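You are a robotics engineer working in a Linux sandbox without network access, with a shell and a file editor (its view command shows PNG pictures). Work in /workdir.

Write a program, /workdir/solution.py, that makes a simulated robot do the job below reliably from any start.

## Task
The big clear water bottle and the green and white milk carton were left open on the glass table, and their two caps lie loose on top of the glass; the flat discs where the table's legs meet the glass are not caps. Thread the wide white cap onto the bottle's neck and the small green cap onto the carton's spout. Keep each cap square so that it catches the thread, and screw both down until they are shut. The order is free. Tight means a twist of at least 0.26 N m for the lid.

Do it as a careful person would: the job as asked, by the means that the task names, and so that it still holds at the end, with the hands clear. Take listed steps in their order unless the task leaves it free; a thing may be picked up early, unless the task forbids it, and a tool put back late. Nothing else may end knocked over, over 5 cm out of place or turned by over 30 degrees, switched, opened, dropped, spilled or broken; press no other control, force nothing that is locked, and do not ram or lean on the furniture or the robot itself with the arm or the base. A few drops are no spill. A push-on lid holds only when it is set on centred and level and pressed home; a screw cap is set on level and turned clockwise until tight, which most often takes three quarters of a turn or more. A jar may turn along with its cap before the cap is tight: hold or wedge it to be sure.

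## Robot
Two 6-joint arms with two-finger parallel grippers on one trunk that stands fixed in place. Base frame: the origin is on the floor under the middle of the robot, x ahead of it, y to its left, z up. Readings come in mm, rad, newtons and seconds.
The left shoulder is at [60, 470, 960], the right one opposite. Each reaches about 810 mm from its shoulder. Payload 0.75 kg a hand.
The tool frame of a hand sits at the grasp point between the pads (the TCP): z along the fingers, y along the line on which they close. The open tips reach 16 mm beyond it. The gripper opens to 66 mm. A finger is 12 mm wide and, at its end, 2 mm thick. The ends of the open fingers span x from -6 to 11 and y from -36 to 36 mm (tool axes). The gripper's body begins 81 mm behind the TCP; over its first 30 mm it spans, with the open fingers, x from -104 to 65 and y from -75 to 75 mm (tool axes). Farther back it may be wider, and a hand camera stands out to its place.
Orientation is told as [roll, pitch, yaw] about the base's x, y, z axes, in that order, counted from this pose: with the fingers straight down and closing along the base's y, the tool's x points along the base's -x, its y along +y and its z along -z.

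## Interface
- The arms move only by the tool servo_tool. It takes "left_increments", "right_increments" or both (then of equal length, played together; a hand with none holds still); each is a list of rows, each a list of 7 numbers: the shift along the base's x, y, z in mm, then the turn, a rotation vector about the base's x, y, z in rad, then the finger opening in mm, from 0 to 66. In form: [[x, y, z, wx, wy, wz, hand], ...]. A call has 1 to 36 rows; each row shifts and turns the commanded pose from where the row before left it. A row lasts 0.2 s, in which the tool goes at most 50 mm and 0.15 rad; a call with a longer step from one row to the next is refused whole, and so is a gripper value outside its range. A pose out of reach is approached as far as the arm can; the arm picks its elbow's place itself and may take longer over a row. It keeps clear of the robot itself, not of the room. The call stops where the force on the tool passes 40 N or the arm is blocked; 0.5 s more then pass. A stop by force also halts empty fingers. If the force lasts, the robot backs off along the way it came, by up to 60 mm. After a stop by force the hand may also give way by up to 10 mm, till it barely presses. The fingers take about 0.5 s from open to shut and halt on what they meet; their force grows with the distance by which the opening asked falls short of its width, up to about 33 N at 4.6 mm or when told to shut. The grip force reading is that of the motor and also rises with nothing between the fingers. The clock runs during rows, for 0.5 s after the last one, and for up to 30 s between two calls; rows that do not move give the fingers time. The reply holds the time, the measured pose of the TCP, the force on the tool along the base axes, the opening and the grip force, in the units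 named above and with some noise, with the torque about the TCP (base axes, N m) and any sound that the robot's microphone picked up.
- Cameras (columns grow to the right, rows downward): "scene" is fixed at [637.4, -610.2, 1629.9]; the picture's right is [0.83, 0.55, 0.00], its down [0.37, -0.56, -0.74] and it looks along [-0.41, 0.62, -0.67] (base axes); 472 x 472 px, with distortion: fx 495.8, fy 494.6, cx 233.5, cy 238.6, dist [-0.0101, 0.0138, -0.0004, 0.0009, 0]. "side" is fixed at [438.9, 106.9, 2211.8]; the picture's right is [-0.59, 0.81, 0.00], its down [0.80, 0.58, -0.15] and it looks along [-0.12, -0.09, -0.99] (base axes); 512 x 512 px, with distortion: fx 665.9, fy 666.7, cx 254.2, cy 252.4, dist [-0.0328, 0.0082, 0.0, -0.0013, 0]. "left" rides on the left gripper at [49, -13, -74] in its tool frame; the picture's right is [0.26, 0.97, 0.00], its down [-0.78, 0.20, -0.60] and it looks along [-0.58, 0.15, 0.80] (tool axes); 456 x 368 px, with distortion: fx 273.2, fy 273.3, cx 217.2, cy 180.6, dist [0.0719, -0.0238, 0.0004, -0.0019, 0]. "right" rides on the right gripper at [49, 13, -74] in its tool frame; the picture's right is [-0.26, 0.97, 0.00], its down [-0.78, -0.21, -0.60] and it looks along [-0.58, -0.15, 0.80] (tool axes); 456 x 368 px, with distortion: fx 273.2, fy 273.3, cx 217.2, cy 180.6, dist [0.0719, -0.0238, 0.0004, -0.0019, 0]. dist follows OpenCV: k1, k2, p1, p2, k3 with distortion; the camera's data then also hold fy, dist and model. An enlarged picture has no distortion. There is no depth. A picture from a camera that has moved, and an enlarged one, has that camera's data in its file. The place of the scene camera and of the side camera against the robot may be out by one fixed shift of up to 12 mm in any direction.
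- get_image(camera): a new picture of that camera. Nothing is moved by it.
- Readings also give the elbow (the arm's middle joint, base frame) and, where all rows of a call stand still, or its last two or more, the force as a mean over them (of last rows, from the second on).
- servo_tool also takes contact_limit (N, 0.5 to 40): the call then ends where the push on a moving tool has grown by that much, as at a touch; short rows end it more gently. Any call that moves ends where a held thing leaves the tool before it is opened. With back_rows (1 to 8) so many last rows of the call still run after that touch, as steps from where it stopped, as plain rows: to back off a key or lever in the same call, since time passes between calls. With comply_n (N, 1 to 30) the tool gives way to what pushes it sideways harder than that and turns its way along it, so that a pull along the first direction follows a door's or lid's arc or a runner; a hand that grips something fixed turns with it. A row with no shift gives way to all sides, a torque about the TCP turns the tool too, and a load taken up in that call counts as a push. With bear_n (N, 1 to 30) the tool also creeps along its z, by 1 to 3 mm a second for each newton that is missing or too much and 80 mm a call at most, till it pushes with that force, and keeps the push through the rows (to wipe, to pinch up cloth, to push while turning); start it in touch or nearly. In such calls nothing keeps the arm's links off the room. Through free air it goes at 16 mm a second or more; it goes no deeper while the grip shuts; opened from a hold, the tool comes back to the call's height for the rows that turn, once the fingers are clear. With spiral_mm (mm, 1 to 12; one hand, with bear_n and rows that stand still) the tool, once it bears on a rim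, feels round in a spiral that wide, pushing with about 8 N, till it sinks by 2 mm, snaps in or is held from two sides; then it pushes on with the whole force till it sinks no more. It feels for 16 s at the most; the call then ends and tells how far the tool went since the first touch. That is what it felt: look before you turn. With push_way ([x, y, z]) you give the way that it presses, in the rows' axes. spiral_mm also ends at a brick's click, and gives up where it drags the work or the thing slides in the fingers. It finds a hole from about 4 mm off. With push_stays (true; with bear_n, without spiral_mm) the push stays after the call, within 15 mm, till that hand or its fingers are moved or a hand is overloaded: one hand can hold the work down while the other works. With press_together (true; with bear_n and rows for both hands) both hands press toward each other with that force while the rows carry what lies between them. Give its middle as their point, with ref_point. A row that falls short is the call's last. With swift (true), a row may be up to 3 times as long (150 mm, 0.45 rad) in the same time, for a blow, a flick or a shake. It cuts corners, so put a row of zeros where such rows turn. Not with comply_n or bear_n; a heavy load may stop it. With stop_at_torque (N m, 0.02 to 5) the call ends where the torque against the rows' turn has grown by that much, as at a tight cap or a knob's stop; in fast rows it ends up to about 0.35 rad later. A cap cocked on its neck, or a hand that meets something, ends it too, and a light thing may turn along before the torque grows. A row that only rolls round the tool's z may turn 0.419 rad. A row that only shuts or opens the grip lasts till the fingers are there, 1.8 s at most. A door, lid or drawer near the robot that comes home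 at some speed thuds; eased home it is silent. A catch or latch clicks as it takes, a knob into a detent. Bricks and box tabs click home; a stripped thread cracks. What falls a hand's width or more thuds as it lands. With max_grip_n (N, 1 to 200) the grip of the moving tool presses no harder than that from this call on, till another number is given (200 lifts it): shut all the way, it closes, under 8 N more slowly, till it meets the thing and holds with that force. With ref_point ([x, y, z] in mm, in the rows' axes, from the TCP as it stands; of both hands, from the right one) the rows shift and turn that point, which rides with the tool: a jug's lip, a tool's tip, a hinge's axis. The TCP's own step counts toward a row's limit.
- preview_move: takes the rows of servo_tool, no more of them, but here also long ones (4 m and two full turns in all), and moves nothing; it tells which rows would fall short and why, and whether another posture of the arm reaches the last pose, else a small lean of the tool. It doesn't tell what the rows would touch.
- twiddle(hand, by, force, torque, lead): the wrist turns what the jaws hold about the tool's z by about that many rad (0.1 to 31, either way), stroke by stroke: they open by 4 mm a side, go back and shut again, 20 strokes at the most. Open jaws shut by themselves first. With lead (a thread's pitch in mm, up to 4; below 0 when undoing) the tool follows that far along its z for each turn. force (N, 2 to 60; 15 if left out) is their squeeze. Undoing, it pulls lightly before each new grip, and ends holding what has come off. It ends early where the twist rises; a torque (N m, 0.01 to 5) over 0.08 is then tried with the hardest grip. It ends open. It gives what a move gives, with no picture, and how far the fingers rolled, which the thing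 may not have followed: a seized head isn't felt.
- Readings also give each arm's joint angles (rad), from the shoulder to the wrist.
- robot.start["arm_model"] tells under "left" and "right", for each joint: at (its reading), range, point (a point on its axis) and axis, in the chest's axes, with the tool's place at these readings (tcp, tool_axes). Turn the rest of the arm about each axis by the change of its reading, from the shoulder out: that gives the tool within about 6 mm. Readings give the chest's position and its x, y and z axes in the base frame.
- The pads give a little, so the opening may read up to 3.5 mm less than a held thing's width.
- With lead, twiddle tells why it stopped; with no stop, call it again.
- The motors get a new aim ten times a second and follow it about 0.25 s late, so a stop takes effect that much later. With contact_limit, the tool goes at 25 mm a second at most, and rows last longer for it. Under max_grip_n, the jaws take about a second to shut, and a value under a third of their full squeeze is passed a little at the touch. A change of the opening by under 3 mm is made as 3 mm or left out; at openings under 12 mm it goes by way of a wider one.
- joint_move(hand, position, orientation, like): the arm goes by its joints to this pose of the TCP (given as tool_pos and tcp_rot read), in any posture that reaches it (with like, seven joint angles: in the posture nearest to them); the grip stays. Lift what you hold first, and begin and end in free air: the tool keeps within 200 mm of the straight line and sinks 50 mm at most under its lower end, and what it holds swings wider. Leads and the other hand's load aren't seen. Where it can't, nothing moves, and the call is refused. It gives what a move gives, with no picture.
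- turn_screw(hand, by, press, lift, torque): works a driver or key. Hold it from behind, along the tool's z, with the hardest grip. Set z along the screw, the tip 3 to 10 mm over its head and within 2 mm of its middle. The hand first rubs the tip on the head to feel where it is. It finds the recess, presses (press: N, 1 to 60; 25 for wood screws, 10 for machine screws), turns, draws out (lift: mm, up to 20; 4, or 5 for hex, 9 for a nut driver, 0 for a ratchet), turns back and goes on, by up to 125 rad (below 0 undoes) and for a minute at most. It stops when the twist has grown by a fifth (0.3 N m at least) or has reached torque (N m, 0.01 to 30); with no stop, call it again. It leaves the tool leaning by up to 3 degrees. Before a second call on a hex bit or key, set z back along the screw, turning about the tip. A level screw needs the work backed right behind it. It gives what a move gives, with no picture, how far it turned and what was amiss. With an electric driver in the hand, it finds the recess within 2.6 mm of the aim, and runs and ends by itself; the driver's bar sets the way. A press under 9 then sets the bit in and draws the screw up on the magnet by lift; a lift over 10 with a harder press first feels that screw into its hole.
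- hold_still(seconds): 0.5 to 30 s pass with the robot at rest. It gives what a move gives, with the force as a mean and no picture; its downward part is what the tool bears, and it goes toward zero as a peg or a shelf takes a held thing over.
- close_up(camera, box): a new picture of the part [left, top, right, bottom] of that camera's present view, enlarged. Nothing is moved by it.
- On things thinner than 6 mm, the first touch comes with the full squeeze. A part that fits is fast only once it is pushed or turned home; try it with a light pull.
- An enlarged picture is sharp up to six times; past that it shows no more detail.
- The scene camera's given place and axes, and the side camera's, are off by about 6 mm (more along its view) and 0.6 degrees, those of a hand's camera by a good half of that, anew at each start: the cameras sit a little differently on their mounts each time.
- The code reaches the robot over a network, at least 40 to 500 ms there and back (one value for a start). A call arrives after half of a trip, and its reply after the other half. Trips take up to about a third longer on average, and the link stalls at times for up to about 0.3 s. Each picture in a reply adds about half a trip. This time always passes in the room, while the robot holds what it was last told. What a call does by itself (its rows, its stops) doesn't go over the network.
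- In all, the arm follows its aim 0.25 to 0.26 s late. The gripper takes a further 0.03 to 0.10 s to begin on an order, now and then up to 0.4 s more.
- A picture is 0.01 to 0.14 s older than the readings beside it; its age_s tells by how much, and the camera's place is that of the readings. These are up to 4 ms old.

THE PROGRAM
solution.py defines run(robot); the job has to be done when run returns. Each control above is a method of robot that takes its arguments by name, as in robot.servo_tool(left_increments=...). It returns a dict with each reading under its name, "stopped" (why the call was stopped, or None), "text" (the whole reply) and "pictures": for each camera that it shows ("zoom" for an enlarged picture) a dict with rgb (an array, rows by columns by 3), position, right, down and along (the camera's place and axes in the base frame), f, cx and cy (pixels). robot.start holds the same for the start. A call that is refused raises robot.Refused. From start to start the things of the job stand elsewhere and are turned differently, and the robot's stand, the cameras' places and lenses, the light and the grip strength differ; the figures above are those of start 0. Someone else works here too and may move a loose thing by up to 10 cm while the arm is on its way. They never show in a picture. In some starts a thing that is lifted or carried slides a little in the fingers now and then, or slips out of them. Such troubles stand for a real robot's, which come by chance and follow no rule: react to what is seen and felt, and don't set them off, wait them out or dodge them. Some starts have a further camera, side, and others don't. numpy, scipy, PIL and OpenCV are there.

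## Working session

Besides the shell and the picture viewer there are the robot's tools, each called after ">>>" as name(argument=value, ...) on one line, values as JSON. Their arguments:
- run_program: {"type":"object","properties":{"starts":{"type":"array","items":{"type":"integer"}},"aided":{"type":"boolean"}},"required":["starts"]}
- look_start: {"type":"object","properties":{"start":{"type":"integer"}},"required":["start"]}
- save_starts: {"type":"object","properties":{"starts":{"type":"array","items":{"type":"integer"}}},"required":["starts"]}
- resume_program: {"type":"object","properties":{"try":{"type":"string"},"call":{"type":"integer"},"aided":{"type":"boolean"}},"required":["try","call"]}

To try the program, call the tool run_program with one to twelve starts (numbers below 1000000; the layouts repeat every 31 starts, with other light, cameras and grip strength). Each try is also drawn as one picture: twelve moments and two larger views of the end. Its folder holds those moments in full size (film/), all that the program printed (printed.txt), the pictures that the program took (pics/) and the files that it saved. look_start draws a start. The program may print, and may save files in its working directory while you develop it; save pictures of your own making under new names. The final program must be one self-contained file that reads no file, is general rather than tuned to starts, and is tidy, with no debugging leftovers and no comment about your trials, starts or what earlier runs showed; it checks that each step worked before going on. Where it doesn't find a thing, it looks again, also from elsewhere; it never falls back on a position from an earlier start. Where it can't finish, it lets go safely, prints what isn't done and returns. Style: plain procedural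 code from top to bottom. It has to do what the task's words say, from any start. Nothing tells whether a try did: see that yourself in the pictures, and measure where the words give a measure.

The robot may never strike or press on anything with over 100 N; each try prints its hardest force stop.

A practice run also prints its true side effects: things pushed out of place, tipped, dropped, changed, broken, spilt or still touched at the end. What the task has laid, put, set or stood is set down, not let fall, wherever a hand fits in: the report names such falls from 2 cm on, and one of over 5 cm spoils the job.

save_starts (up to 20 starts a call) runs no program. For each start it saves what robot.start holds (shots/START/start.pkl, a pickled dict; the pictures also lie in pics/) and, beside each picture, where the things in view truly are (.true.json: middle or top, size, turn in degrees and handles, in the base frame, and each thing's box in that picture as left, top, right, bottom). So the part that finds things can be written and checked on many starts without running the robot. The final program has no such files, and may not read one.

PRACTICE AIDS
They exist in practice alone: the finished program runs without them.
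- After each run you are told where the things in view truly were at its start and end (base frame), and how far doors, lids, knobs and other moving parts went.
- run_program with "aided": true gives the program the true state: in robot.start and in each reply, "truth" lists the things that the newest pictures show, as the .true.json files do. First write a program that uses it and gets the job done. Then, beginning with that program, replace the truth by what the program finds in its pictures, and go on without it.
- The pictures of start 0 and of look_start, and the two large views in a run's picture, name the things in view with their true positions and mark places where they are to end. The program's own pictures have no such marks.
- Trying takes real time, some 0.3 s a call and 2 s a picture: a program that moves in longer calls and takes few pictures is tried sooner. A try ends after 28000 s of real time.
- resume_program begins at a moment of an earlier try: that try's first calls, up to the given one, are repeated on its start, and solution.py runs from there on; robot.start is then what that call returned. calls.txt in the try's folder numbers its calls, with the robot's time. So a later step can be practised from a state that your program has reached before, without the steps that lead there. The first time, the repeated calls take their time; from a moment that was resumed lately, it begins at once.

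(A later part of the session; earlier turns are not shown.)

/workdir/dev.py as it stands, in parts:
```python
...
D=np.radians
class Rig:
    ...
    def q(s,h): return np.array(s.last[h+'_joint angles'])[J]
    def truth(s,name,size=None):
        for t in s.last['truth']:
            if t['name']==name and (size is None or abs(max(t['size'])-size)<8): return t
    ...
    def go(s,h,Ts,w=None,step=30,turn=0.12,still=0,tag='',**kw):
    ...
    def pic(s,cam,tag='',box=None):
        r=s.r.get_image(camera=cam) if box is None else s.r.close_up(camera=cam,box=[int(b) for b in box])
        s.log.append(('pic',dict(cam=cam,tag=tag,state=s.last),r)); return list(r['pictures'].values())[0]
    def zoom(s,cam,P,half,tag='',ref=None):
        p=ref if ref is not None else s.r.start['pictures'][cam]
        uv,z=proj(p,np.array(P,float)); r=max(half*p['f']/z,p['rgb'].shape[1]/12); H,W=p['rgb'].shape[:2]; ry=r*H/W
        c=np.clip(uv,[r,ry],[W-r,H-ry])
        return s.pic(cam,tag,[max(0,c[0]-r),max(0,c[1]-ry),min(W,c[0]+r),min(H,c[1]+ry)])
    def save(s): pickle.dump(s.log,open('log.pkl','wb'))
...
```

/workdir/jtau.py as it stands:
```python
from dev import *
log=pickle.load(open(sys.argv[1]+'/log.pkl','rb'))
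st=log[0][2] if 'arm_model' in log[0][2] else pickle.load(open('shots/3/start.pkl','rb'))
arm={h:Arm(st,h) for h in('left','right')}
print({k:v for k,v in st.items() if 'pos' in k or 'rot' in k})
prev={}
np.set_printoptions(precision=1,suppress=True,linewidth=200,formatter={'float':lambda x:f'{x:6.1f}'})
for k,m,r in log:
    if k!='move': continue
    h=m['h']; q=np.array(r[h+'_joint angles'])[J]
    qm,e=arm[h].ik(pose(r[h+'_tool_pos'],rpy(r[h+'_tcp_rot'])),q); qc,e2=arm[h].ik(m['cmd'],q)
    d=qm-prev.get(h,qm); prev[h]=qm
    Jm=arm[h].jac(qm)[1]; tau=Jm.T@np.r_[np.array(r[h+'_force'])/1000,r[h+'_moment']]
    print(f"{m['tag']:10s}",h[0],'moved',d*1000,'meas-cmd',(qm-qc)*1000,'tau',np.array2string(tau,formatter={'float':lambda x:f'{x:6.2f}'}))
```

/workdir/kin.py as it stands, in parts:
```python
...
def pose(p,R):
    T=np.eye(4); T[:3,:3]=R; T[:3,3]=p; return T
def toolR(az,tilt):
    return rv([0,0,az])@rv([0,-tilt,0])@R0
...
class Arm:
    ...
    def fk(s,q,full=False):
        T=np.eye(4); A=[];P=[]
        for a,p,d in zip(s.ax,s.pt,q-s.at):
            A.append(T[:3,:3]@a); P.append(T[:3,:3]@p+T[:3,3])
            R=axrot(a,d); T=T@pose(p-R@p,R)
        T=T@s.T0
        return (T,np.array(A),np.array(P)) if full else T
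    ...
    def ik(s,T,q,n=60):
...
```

View /workdir/v/a.png

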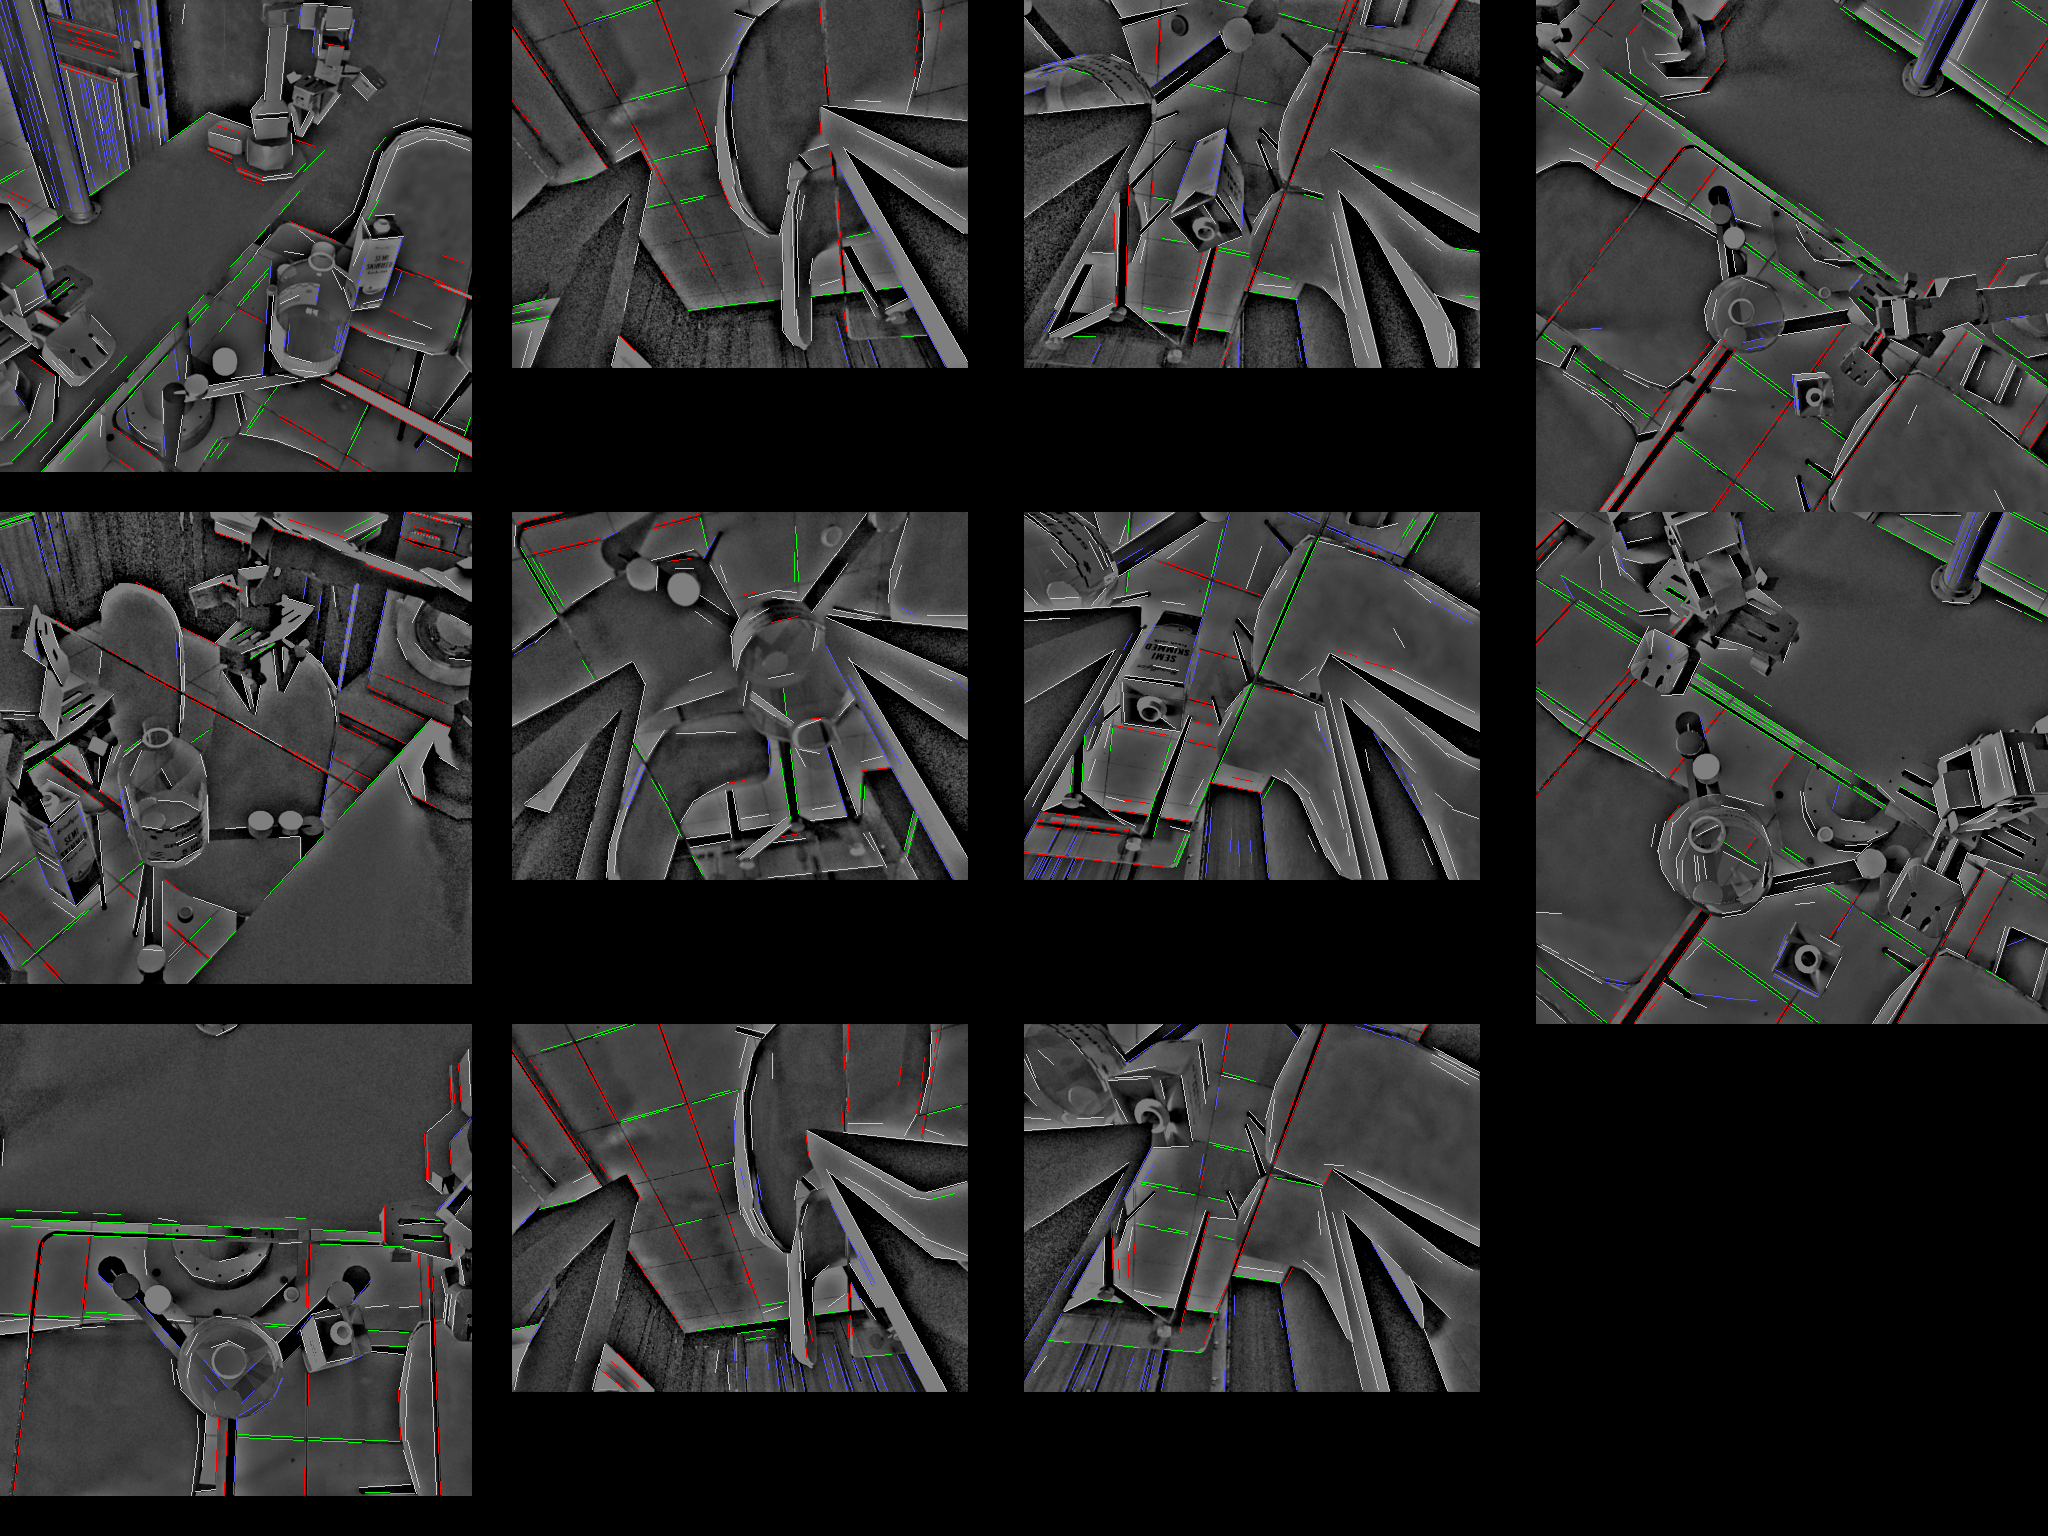

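```bash
cd /workdir; cat > solution.py <<'E'
import sys; sys.path.insert(0,'/workdir')
from dev import *
def run(robot):
    g=Rig(robot)
    try:
        b=np.array(g.truth('big water bottle')['centre']); c=np.array(g.truth('milk carton')['centre'])
        wc=np.array(g.truth('lid',46)['centre']); gc=np.array(g.truth('lid',27)['centre'])
        ring=np.array([b[0],b[1],1010]); sp=np.array([c[0],c[1],980])
        def P(p,z,az,tilt,back=0): return pose([p[0]-back*np.cos(az),p[1]-back*np.sin(az),z],toolR(az,D(tilt)))
        def shot(h,T,tag,at=None,half=40):
            g.go(h,T,tag=tag,still=2); p=g.pic(h,tag)
            if at is not None: g.zoom(h,at,half,tag,p)
        def bands(h):
            q0,_=g.arm[h].ik(g.cmd[h],g.q(h))
            for s in (1,0,-1,0,1,0):
                g.go(h,g.arm[h].fk(q0+s*np.array([.04,-.05,-.05,.07,.07,.07])),tag=f'band{s}',still=2,step=8)
                if s==0: g.pic(h,'band')
        g.go('left',pose([300,420,1145],toolR(0,0)))
        h='right'; az=np.arctan2(b[1]+470,b[0]-60)
        shot(h,P(b,1130,az,0,200),'survey',ring,60)
        shot(h,P(b,1130,az,-20,160),'survey',ring,60)
        shot(h,P(b,1080,az,10,90),'ring',ring)
        for d in (0,40,-40):
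            shot(h,P(b,1075,az+D(d),40,60),'ring',ring)
        shot(h,P(b,1040,az,40,70),'ring',ring)
        g.go(h,P(b,1100,az,40,0)); bands(h)
        a=D(70)
        g.go(h,P(wc,1080,a,0))
        shot(h,P(wc,950,a,0,30),'wc',wc)
        shot(h,P(wc,860,a,40,50),'wc',wc)
        shot(h,P(wc,810,a,40,30),'wc',wc)
        g.go(h,P(wc,850,a,40,0)); bands(h)
        g.go(h,P(wc,1100,a,20,0))
        g.go(h,pose([300,-420,1145],toolR(0,0)))
        h='left'; az=np.arctan2(c[1]-470,c[0]-60)
        shot(h,pose([280,200,1150],toolR(D(-40),D(-15))),'survey')
        for d in (0,60,120,150,60,-60,-120,-150,-60):
            shot(h,P(c,1030,az+D(d),0),'spout',sp)
        g.go(h,P(c,1060,az,0)); bands(h)
        a=D(-90)
        g.go(h,P(gc,1080,a,0))
        shot(h,P(gc,930,a,0),'gc',gc)
        shot(h,P(gc,800,a,0),'gc',gc,30)
        g.go(h,P(gc,830,a,0)); bands(h)
    finally: g.save()
E
```

```text
(no output)
```

>>> run_program(starts=[1,3,15], aided=true)

```text
start 1: the program ran to its end; ended at 135 s after 110 calls; force stops 0; side effects: none; picture: runs/008_start1/film.png
truly, at the start (base frame, mm): big water bottle middle [430.0, -50.0, 894.0], turned -90.0 degrees; milk carton middle [480.0, 134.0, 866.0], turned 97.0 degrees; lid middle [310.0, -180.0, 764.0], turned -90.0 degrees; lid middle [290.0, 50.0, 755.0], turned -90.0 degrees
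truly, at the end (base frame, mm): big water bottle middle [430.0, -50.0, 894.0], turned -90.0 degrees; milk carton middle [480.0, 134.0, 866.0], turned 98.0 degrees; lid middle [290.0, 50.0, 755.0], turned -90.0 degrees; lid middle [310.0, -180.0, 764.0], turned -90.0 degrees
-6.1  3.2  0.5] M [-0.17 -0.35 -0.02] w 65.9 0.1  ['left hand out of reach, approached as far as the arm can: row 4 (row 4: the arm is stretched; short by 3.0 mm and 0.052 rad)']
 100.3 band1      l p [ 440.   127.3 1041.7] err [  1.15   1.49 -36.27] [ -1.8    1.78 -36.19] F [ 20.9 -16.4   7.2] M [0.13 0.   0.01] w 65.9 0.1  
 102.7 band0      l p [ 468.4  140.9 1017.7] err [ -4.07   0.87 -20.71] [ -2.26   2.56 -36.46] F [10.7 -9.7  9. ] M [ 0.16  0.33 -0.04] w 65.9 0.0  
 105.2 band-1     l p [497.6 162.2 982.1] err [ -5.49   2.84 -15.99] [ -2.36   4.75 -36.55] F [-6.8  3.5 10.7] M [-0.03  0.59 -0.04] w 65.9 0.0  
 107.6 band0      l p [471.9 143.3 996.7] err [ -0.57   3.27 -41.71] [ -1.04   4.66 -36.44] F [ 5.8 -3.7 -4.6] M [-0.06 -0.25  0.01] w 65.9 0.0  
 110.0 band1      l p [ 439.2  127.4 1041.5] err [  0.35   1.59 -36.47] [ -1.78   1.86 -36.19] F [ 28.1 -23.5  11.6] M [0.21 0.11 0.05] w 65.9 0.1  
 112.4 band0      l p [ 466.3  142.  1021.1] err [ -6.17   1.97 -17.31] [ -2.27   2.28 -36.71] F [-8.3  5.4 -0.2] M [ 0.14  0.35 -0.04] w 65.9 0.1  
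 114.7            l p [ 289.9   50.4 1044.7] err [ -0.1   0.4 -35.3] [  1.49   3.25 -36.08] F [ 1.1 -2.  -6.9] M [-0.28 -0.19  0.03] w 65.9 0.0  
 116.7 gc         l p [287.7  52.8 915.7] err [ -2.3   2.8 -14.3] [ -0.08   1.44 -36.57] F [ 3.1 -3.5  6.2] M [0.29 0.19 0.05] w 65.9 0.1  
 118.9 gc         l p [287.3  53.8 784.7] err [ -2.7   3.8 -15.3] [  0.03   1.4  -36.57] F [ 1.8 -2.   4.8] M [ 0.33  0.12 -0.05] w 65.9 0.0  
 119.9            l p [282.2  61.7 792.5] err [ -7.8  11.7 -37.5] [  1.71   3.3  -36.76] F [-1.3  2.4 -8.4] M [-0.27 -0.18 -0.03] w 65.9 0.0  
 122.3 band1      l p [259.7  38.9 831.9] err [ -5.73  10.9  -36.05] [  0.24   1.07 -36.68] F [-1.   2.2 -7.3] M [-0.24 -0.14 -0.04] w 65.9 0.0  
 124.7 band0      l p [284.7  52.1 815.2] err [ -5.3   2.1 -14.8] [ -0.31   1.27 -36.8 ] F [-0.2 -1.3  4. ] M [-0.27 -0.11  0.06] w 65.9 0.1  
 127.2 band-1     l p [305.3  76.6 779.3] err [ -5.6    1.5  -14.59] [  1.03   3.76 -36.56] F [ 1.6 -4.7  5.5] M [0.25 0.24 0.13] w 65.9 0.1  
 129.6 band0      l p [282.4  62.4 792.9] err [ -7.6  12.4 -37.1] [  1.83   3.26 -36.88] F [-0.9  3.  -8.2] M [-0.28 -0.2  -0.07] w 65.9 0.1  
 132.1 band1      l p [260.2  39.8 830.6] err [ -5.23  11.8  -37.35] [  0.42   1.32 -36.52] F [-0.1  1.3 -9.7] M [-0.24 -0.24 -0.06] w 65.9 0.0  
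 134.4 band0      l p [285.4  51.8 815.8] err [ -4.6   1.8 -14.2] [ -0.08   1.62 -36.69] F [ 2.2 -5.3  5.5] M [0.27 0.23 0.05] w 65.9 0.1

start 3: the program ran to its end; ended at 145 s after 110 calls; force stops 0; side effects: none; picture: runs/008_start3/film.png
truly, at the start (base frame, mm): big water bottle middle [430.0, 0.0, 894.0], turned -90.0 degrees; milk carton middle [467.0, 146.0, 866.0], turned -35.0 degrees; lid middle [310.0, -130.0, 764.0], turned -90.0 degrees; lid middle [290.0, 100.0, 755.0], turned -90.0 degrees
truly, at the end (base frame, mm): big water bottle middle [430.0, 0.0, 894.0], turned -90.0 degrees; milk carton middle [467.0, 146.0, 866.0], turned -35.0 degrees; lid middle [290.0, 100.0, 755.0], turned -90.0 degrees; lid middle [310.0, -130.0, 764.0], turned -90.0 degrees
  146.6 1023.3] err [-1.2  0.6 -6.7] [ 0.65  2.39 -0.19] F [12.2 -9.6  6.4] M [ 0.11  0.3  -0.07] w 66.1 0.0  
 107.1            l p [ 466.   147.  1060.3] err [-1.   1.   0.3] [-0.58  0.83 -0.26] F [-24.6  19.4 -13.8] M [-0.36 -0.33 -0.04] w 66.1 0.1  
 109.5 band1      l p [ 437.1  130.  1080.1] err [  4.09  -1.33 -19.42] [ 0.86  2.29 -0.21] F [ 23.6 -18.3  11.1] M [0.35 0.24 0.01] w 66.1 0.0  
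 112.0 band0      l p [ 464.8  145.9 1060.9] err [-2.2 -0.1  0.9] [-0.69  1.06 -0.15] F [-25.   18.2 -15.1] M [-0.33 -0.3   0.  ] w 66.1 0.1  
 114.6 band-1     l p [ 495.6  166.2 1018.9] err [-2.22  0.55 -0.99] [-0.8   1.1   0.07] F [-27.8  19.  -11.8] M [-0.31 -0.27  0.  ] w 66.1 0.0  
 117.0 band0      l p [ 469.8  145.9 1038.5] err [  2.8  -0.1 -21.5] [ 1.05  2.6  -0.13] F [-0.4  0.4 -7.8] M [-0.11 -0.3   0.01] w 66.1 0.0  
 119.7 band1      l p [ 437.5  129.6 1079.2] err [  4.49  -1.73 -20.32] [ 0.88  2.13 -0.09] F [ 16.9 -12.2   4.5] M [-0.2  -0.4   0.03] w 66.1 0.0  
 122.1 band0      l p [ 464.8  146.1 1059.9] err [-2.2  0.1 -0.1] [-0.75  1.26 -0.26] F [-24.9  19.8 -14.1] M [-0.37 -0.31  0.02] w 66.1 0.0  
 124.5            l p [ 293.3   98.5 1068.8] err [  3.3  -1.5 -11.2] [1.59 2.3  0.59] F [ 13.4 -19.7   8.7] M [0.29 0.29 0.  ] w 66.1 0.1  
 126.6 gc         l p [289.  101.9 937.5] err [-1.   1.9  7.5] [-0.29  1.09  0.39] F [ 2.2 -2.7  6.5] M [0.33 0.34 0.06] w 66.1 0.1  
 129.0 gc         l p [288.6 103.5 805.9] err [-1.4  3.5  5.9] [-0.17  0.97  0.22] F [ 1.5 -4.1  5.9] M [0.38 0.22 0.  ] w 66.1 0.1  
 130.3            l p [284.9 109.6 815.6] err [ -5.1   9.6 -14.4] [1.89 2.41 0.14] F [-1.2  2.5 -8.8] M [-0.32 -0.23  0.  ] w 66.1 0.0  
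 132.5 band1      l p [264.2  85.9 848.6] err [ -5.18   9.21 -16.48] [ 1.86  2.5  -0.15] F [-1.8  0.5 -9.8] M [-0.25 -0.34 -0.07] w 66.1 0.1  
 134.7 band0      l p [287.1 102.  834.9] err [-2.9  2.   4.9] [-0.17  1.2   0.1 ] F [ 1.3 -2.8  6.5] M [0.3  0.33 0.07] w 66.1 0.0  
 137.2 band-1     l p [304.3 127.2 802.9] err [-2.47  1.46  6.04] [-0.05  1.2   0.16] F [ 2.6 -4.1  6.6] M [0.32 0.32 0.11] w 66.1 0.2  
 139.4 band0      l p [284.5 110.4 815.4] err [ -5.5  10.4 -14.6] [ 1.89  2.4  -0.14] F [ 2.5 -2.1 -8. ] M [ 0.05 -0.07 -0.1 ] w 66.1 0.0  
 142.0 band1      l p [265.9  85.3 849.6] err [ -3.48   8.61 -15.48] [2.14 2.52 0.03] F [ 1.2 -0.8 -9.3] M [-0.23 -0.22 -0.05] w 66.1 0.1  
 144.3 band0      l p [286.9 102.1 834.6] err [-3.1  2.1  4.6] [-0.29  1.38 -0.02] F [-1.7  1.4  4.9] M [-0.01  0.08  0.06] w 66.1 0.0

start 15: the program ran to its end; ended at 136 s after 110 calls; force stops 0; side effects: none; picture: runs/008_start15/film.png
truly, at the start (base frame, mm): big water bottle middle [430.0, 0.0, 894.0], turned -90.0 degrees; milk carton middle [510.0, 250.0, 866.0], turned -143.0 degrees; lid middle [310.0, -130.0, 764.0], turned -90.0 degrees; lid middle [290.0, 100.0, 755.0], turned -90.0 degrees
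truly, at the end (base frame, mm): big water bottle middle [430.0, 0.0, 894.0], turned -90.0 degrees; milk carton middle [510.0, 250.0, 866.0], turned -143.0 degrees; lid middle [290.0, 100.0, 755.0], turned -90.0 degrees; lid middle [310.0, -130.0, 764.0], turned -90.0 degrees
97.5 spout      l p [ 509.5  250.5 1022.6] err [-0.5  0.5 -7.4] [ 0.03  2.13 -0.29] F [ 5.6 -2.9  3. ] M [ 0.    0.09 -0.03] w 66.1 0.1  
 100.1            l p [ 509.3  250.7 1057.7] err [-0.7  0.7 -2.3] [-0.62  0.56 -0.53] F [-22.6  10.1 -11.5] M [-0.25 -0.33 -0.03] w 66.1 0.1  
 102.4 band1      l p [ 486.5  226.7 1079.7] err [  4.94  -0.9  -19.62] [0.46 2.52 0.16] F [ 0.7  0.9 -8.1] M [-0.11 -0.41  0.05] w 66.1 0.0  
 104.8 band0      l p [ 507.6  249.6 1061.9] err [-2.4 -0.4  1.9] [-0.72  0.35  0.27] F [ 4.5 -2.9  6.6] M [0.1  0.44 0.03] w 66.1 0.1  
 107.3 band-1     l p [ 531.6  276.  1019.5] err [-2.54 -0.23 -0.92] [-0.86  1.06 -0.07] F [-19.2   7.6  -4.5] M [-0.01  0.23 -0.02] w 66.1 0.1  
 109.7 band0      l p [ 513.8  250.3 1036.9] err [  3.8   0.3 -23.1] [0.77 2.75 0.17] F [ 1.3 -0.5 -7.8] M [-0.1  -0.41 -0.02] w 66.1 0.1  
 112.2 band1      l p [ 486.5  226.4 1078.3] err [  4.94  -1.2  -21.02] [0.6  2.26 0.16] F [ 3.3 -0.4 -7.1] M [-0.12 -0.37  0.03] w 66.1 0.0  
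 114.6 band0      l p [ 508.4  249.8 1063.1] err [-1.6 -0.2  3.1] [-0.88  0.43  0.33] F [ 2.3 -2.   7.1] M [0.11 0.42 0.01] w 66.1 0.1  
 117.4            l p [ 292.5   99.8 1065.6] err [  2.5  -0.2 -14.4] [1.6  2.13 0.42] F [ 7.  -9.  -0.5] M [-0.4  -0.15  0.09] w 66.1 0.1  
 119.3 gc         l p [289.1 103.3 931.9] err [-0.9  3.3  1.9] [-0.23  1.03  0.5 ] F [0.2 0.7 5.5] M [0.33 0.19 0.01] w 66.1 0.1  
 121.6 gc         l p [289.1 102.3 803.6] err [-0.9  2.3  3.6] [-0.23  0.92  0.39] F [ 2.1 -2.5  5.3] M [ 0.42  0.19 -0.05] w 66.1 0.1  
 122.6            l p [284.3 109.5 816.4] err [ -5.7   9.5 -13.6] [1.71 2.18 0.31] F [-1.   0.9 -8.3] M [-0.29 -0.2   0.03] w 66.1 0.1  
 124.8 band1      l p [267.5  85.4 847.7] err [ -1.89   8.71 -17.39] [ 1.9   1.87 -0.13] F [ 0.8 -0.2 -9.5] M [-0.34 -0.26 -0.09] w 66.1 0.1  
 126.9 band0      l p [286.9 101.2 834.1] err [-3.1  1.2  4.1] [-0.23  1.2   0.1 ] F [ 0.8 -2.7  5.2] M [0.29 0.28 0.09] w 66.1 0.0  
 129.2 band-1     l p [303.9 127.3 800. ] err [-2.85  1.56  3.14] [-0.2   0.81  0.2 ] F [ 1.4 -2.9  5.8] M [0.3  0.28 0.13] w 66.1 0.1  
 131.4 band0      l p [285.7 110.4 814. ] err [ -4.3  10.4 -16. ] [2.12 2.23 0.03] F [ 0.5 -0.2 -9.5] M [-0.27 -0.28 -0.07] w 66.1 0.2  
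 133.7 band1      l p [267.9  84.3 847.7] err [ -1.49   7.61 -17.39] [ 2.    2.1  -0.14] F [ 1.6 -0.1 -8.4] M [-0.26 -0.29 -0.05] w 66.1 0.0  
 135.9 band0      l p [286.8 100.8 834. ] err [-3.2  0.8  4. ] [-0.29  1.09  0.1 ] F [ 1.1 -3.5  5.3] M [0.32 0.28 0.09] w 66.1 0.1
```

```bash
cd /workdir; for s in 3 15; do python3 jtau.py runs/008_start$s | grep band | cut -c1-120; echo; done;  python3 jtau.py runs/008_start1 | grep band | cut -c1-120 | head -12
```

```text
band1      r moved [  50.4  -11.6  -63.1   41.4   87.7   88.3] meas-cmd [   5.2 -142.0  333.4    5.0 -297.0   -9.6] tau 
band0      r moved [ -48.4   19.3   31.7  -40.6  -66.9  -91.1] meas-cmd [  -3.2 -172.7  315.1   34.3 -293.9  -30.8] tau 
band-1     r moved [ -50.5   59.0   39.5  -41.9  -70.8  -88.4] meas-cmd [ -13.7 -163.7  304.6   62.4 -294.6  -49.2] tau 
band0      r moved [  44.0  -21.1  -18.7   36.4   57.1   84.1] meas-cmd [  -9.7 -134.9  335.9   28.8 -307.5  -35.0] tau 
band1      r moved [  50.4  -58.4  -45.8   51.8   70.4   88.6] meas-cmd [   0.7 -143.2  340.1   10.5 -307.2  -16.5] tau 
band0      r moved [ -42.4   19.9   23.8  -46.2  -61.9  -80.8] meas-cmd [  -1.7 -173.4  313.9   34.3 -299.1  -27.3] tau 
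band1      r moved [  66.6  -70.4  -39.8    3.4   38.0  155.4] meas-cmd [ -31.6  -12.7  173.0  545.3  160.9 -566.7] tau 
band0      r moved [ -56.9   26.0   32.8    0.2  -42.1 -158.8] meas-cmd [ -48.5  -36.8  155.8  615.4  188.9 -655.5] tau 
band-1     r moved [ -70.2   52.3   46.4  -22.8  -44.9 -152.3] meas-cmd [ -78.7  -34.5  152.2  662.6  214.0 -737.8] tau 
band0      r moved [  66.1  -23.3  -29.2   20.8   37.7  150.0] meas-cmd [ -52.6   -7.8  173.0  613.4  181.7 -657.8] tau 
band1      r moved [  59.2  -48.2  -57.0   -6.0   46.5  172.2] meas-cmd [ -33.4   -6.0  166.0  537.4  158.2 -555.5] tau 
band0      r moved [ -53.8   18.7   37.6   -6.5  -40.5 -153.0] meas-cmd [ -47.2  -37.3  153.5  600.9  187.7 -638.5] tau 
band1      l moved [  37.8  -18.0  -36.2   67.7   59.6   68.5] meas-cmd [  -9.0   28.9   18.5   16.0   -7.0   -6.0] tau 
band0      l moved [ -36.2   22.3   26.0  -63.3  -51.8  -63.1] meas-cmd [  -5.3    1.3   -5.4   22.7   11.2    0.9] tau 
band-1     l moved [ -41.5   40.0   74.6  -69.2  -84.3  -69.8] meas-cmd [  -6.7   -8.7   19.1   23.5   -3.0    1.2] tau 
band0      l moved [  38.4   -3.1  -63.2   61.0   76.0   63.4] meas-cmd [  -8.3   38.1    6.0   14.6    3.0   -5.4] tau 
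band1      l moved [  40.2  -62.5  -28.2   68.9   51.9   70.6] meas-cmd [  -8.2   25.7   27.8   13.5  -15.1   -4.8] tau 
band0      l moved [ -38.6   24.1   23.2  -57.6  -46.6  -66.5] meas-cmd [  -6.7   -0.2    1.0   25.9    8.4   -1.4] tau 
band1      l moved [  40.1  -50.0  -43.3   73.5   64.4   65.1] meas-cmd [ -10.1   26.0   20.6   25.0    5.0  -25.0] tau 
band0      l moved [ -35.6   10.9   32.9  -71.7  -56.6  -61.9] meas-cmd [  -5.7  -13.1    3.4   23.3   18.4  -16.9] tau 
band-1     l moved [ -39.8   49.3   45.7  -69.6  -63.5  -72.1] meas-cmd [  -5.5  -13.8   -0.9   23.7   24.9  -19.0] tau 
band0      l moved [  35.3  -12.1  -31.0   67.6   53.4   63.9] meas-cmd [ -10.2   24.1   18.1   21.2    8.3  -25.1] tau 
band1      l moved [  38.5  -43.6  -59.2   70.6   78.1   74.0] meas-cmd [ -11.7   30.5    8.9   21.8   16.4  -21.1] tau 
band0      l moved [ -35.4    6.5   45.7  -64.3  -69.2  -71.6] meas-cmd [  -7.1  -13.1    4.6   27.6   17.2  -22.8] tau 

band1      r moved [  51.5  -20.6  -52.0   40.0   79.5   91.4] meas-cmd [   0.1 -148.2  343.6   13.5 -310.7  -19.8] tau 
band0      r moved [ -49.0   21.7   32.1  -41.1  -66.8  -89.8] meas-cmd [  -8.9 -176.5  325.7   42.4 -307.4  -39.6] tau 
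band-1     r moved [ -48.4   60.6   31.7  -48.3  -57.6  -80.0] meas-cmd [ -17.4 -166.0  307.4   64.0 -295.0  -49.6] tau 
band0      r moved [  46.4  -19.1  -24.5   45.4   57.9   75.6] meas-cmd [ -11.0 -135.1  333.0   39.5 -307.1  -44.0] tau 
band1      r moved [  51.3  -60.5  -39.2   38.2   62.9   98.3] meas-cmd [   0.3 -145.6  343.7    7.6 -314.2  -15.8] tau 
band0      r moved [ -47.1   20.1   25.0  -31.1  -60.3  -94.2] meas-cmd [  -6.7 -175.4  318.7   46.6 -304.5  -40.0] tau 
band1      r moved [  65.2  -52.0  -49.3   18.4   40.1  140.5] meas-cmd [ -33.9  -12.5  175.0  550.6  166.7 -577.4] tau 
band0      r moved [ -57.5   23.2   33.5  -15.0  -43.7 -145.6] meas-cmd [ -51.4  -39.3  158.5  605.6  193.0 -653.0] tau 
band-1     r moved [ -62.2   48.1   44.8  -15.3  -49.4 -139.0] meas-cmd [ -73.6  -41.2  153.2  660.3  213.7 -722.0] tau 
band0      r moved [  59.8  -19.5  -34.0   11.5   39.2  150.3] meas-cmd [ -53.8  -10.7  169.2  601.8  182.9 -641.8] tau 
band1      r moved [  57.3  -47.4  -44.9   18.2   60.8  135.8] meas-cmd [ -36.4   -8.1  174.3  550.0  173.7 -576.0] tau 
band0      r moved [ -58.8   19.0   33.1  -21.2  -43.7 -139.9] meas-cmd [ -55.2  -39.1  157.4  598.8  200.0 -645.9] tau 
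band1      l moved [  37.5   -5.8  -64.2   70.0   78.5   81.0] meas-cmd [  -8.7   39.8    1.3   14.4    1.5   -0.8] tau 
band0      l moved [ -34.1    1.2   57.7  -69.9  -71.6  -63.4] meas-cmd [  -2.8   -9.0    9.0   14.5   -0.1    5.8] tau 
band-1     l moved [ -43.0   57.9   45.4  -63.3  -62.5  -79.6] meas-cmd [  -5.8   -1.1    4.4   21.2    7.4   -3.9] tau 
band0      l moved [  38.4   -4.0  -52.5   57.9   64.8   71.7] meas-cmd [  -7.3   44.9    1.9    9.1    2.2   -2.2] tau 
band1      l moved [  40.8  -60.7  -36.3   70.7   57.7   71.1] meas-cmd [  -6.5   34.2   15.7    9.8  -10.1   -1.1] tau 
band0      l moved [ -38.6   12.6   29.2  -62.1  -51.6  -63.5] meas-cmd [  -5.0   -3.1   -5.2   17.7    8.3    5.5] tau 
band1      l moved [  36.6  -40.9  -53.0   64.1   64.5   63.5] meas-cmd [ -11.5   30.4   15.9   13.8    0.1  -20.8] tau 
band0      l moved [ -33.1    9.1   36.2  -59.8  -53.8  -65.5] meas-cmd [  -4.6  -10.5    2.1   24.0   16.3  -16.2] tau 
band-1     l moved [ -38.4   49.1   55.1  -76.1  -77.5  -65.2] meas-cmd [  -2.9  -11.5    7.3   17.8    8.7  -11.4] tau 
band0      l moved [  32.5   -9.1  -43.0   67.9   69.7   62.3] meas-cmd [ -10.5   29.5   14.3   15.7    8.5  -19.1] tau 
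band1      l moved [  38.2  -43.8  -57.3   70.8   68.9   66.7] meas-cmd [ -12.2   35.7    7.0   16.5    7.4  -22.5] tau 
band0      l moved [ -31.1    3.7   45.7  -63.9  -63.5  -61.8] meas-cmd [  -3.4  -10.6    2.7   22.6   13.9  -14.3] tau 

band1      r moved [  40.2   -8.7  -58.2   61.2   78.5   79.6] meas-cmd [ -10.0  -56.7  165.2   23.2 -150.3  -23.7] tau 
band0      r moved [ -41.9   12.6   35.7  -44.5  -62.6  -87.3] meas-cmd [ -11.9  -94.1  150.9   48.7 -142.9  -41.0] tau 
band-1     r moved [ -43.2   51.9   53.4  -76.0  -80.2  -68.7] meas-cmd [ -15.1  -92.1  154.3   42.7 -153.1  -39.7] tau 
band0      r moved [  39.0  -14.1  -36.3   64.2   67.1   68.2] meas-cmd [ -16.0  -56.2  168.0   36.9 -156.0  -41.5] tau 
band1      r moved [  48.8  -55.3  -47.2   49.1   73.8   88.4] meas-cmd [  -7.2  -61.5  170.8   16.0 -152.2  -23.1] tau 
band0      r moved [ -44.0   15.9   36.3  -40.5  -69.5  -88.2] meas-cmd [ -11.2  -95.6  157.1   45.4 -151.6  -41.2] tau 
band1      r moved [  52.6  -50.6  -48.5   31.1   55.4  114.1] meas-cmd [ -45.5    0.3   95.0  214.3   98.3 -249.8] tau 
band0      r moved [ -51.6   19.0   37.5  -45.4  -49.0 -105.4] meas-cmd [ -57.1  -30.6   82.4  238.8  119.3 -285.1] tau 
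band-1     r moved [ -49.2   49.6   44.8  -43.1  -71.8 -110.1] meas-cmd [ -66.2  -31.1   77.2  265.7  117.5 -325.2] tau 
band0      r moved [  44.3  -17.7  -36.8   30.1   64.6  113.0] meas-cmd [ -61.9    1.2   90.5  225.9  112.1 -282.3] tau 
band1      r moved [  56.6  -51.9  -45.1   67.1   59.6   99.9] meas-cmd [ -45.3   -0.7   95.4  223.0  101.7 -252.3] tau 
band0      r moved [ -48.9   20.9   36.3  -51.2  -53.6 -107.7] meas-cmd [ -54.2  -29.8   81.7  241.8  118.1 -290.0] tau 
```

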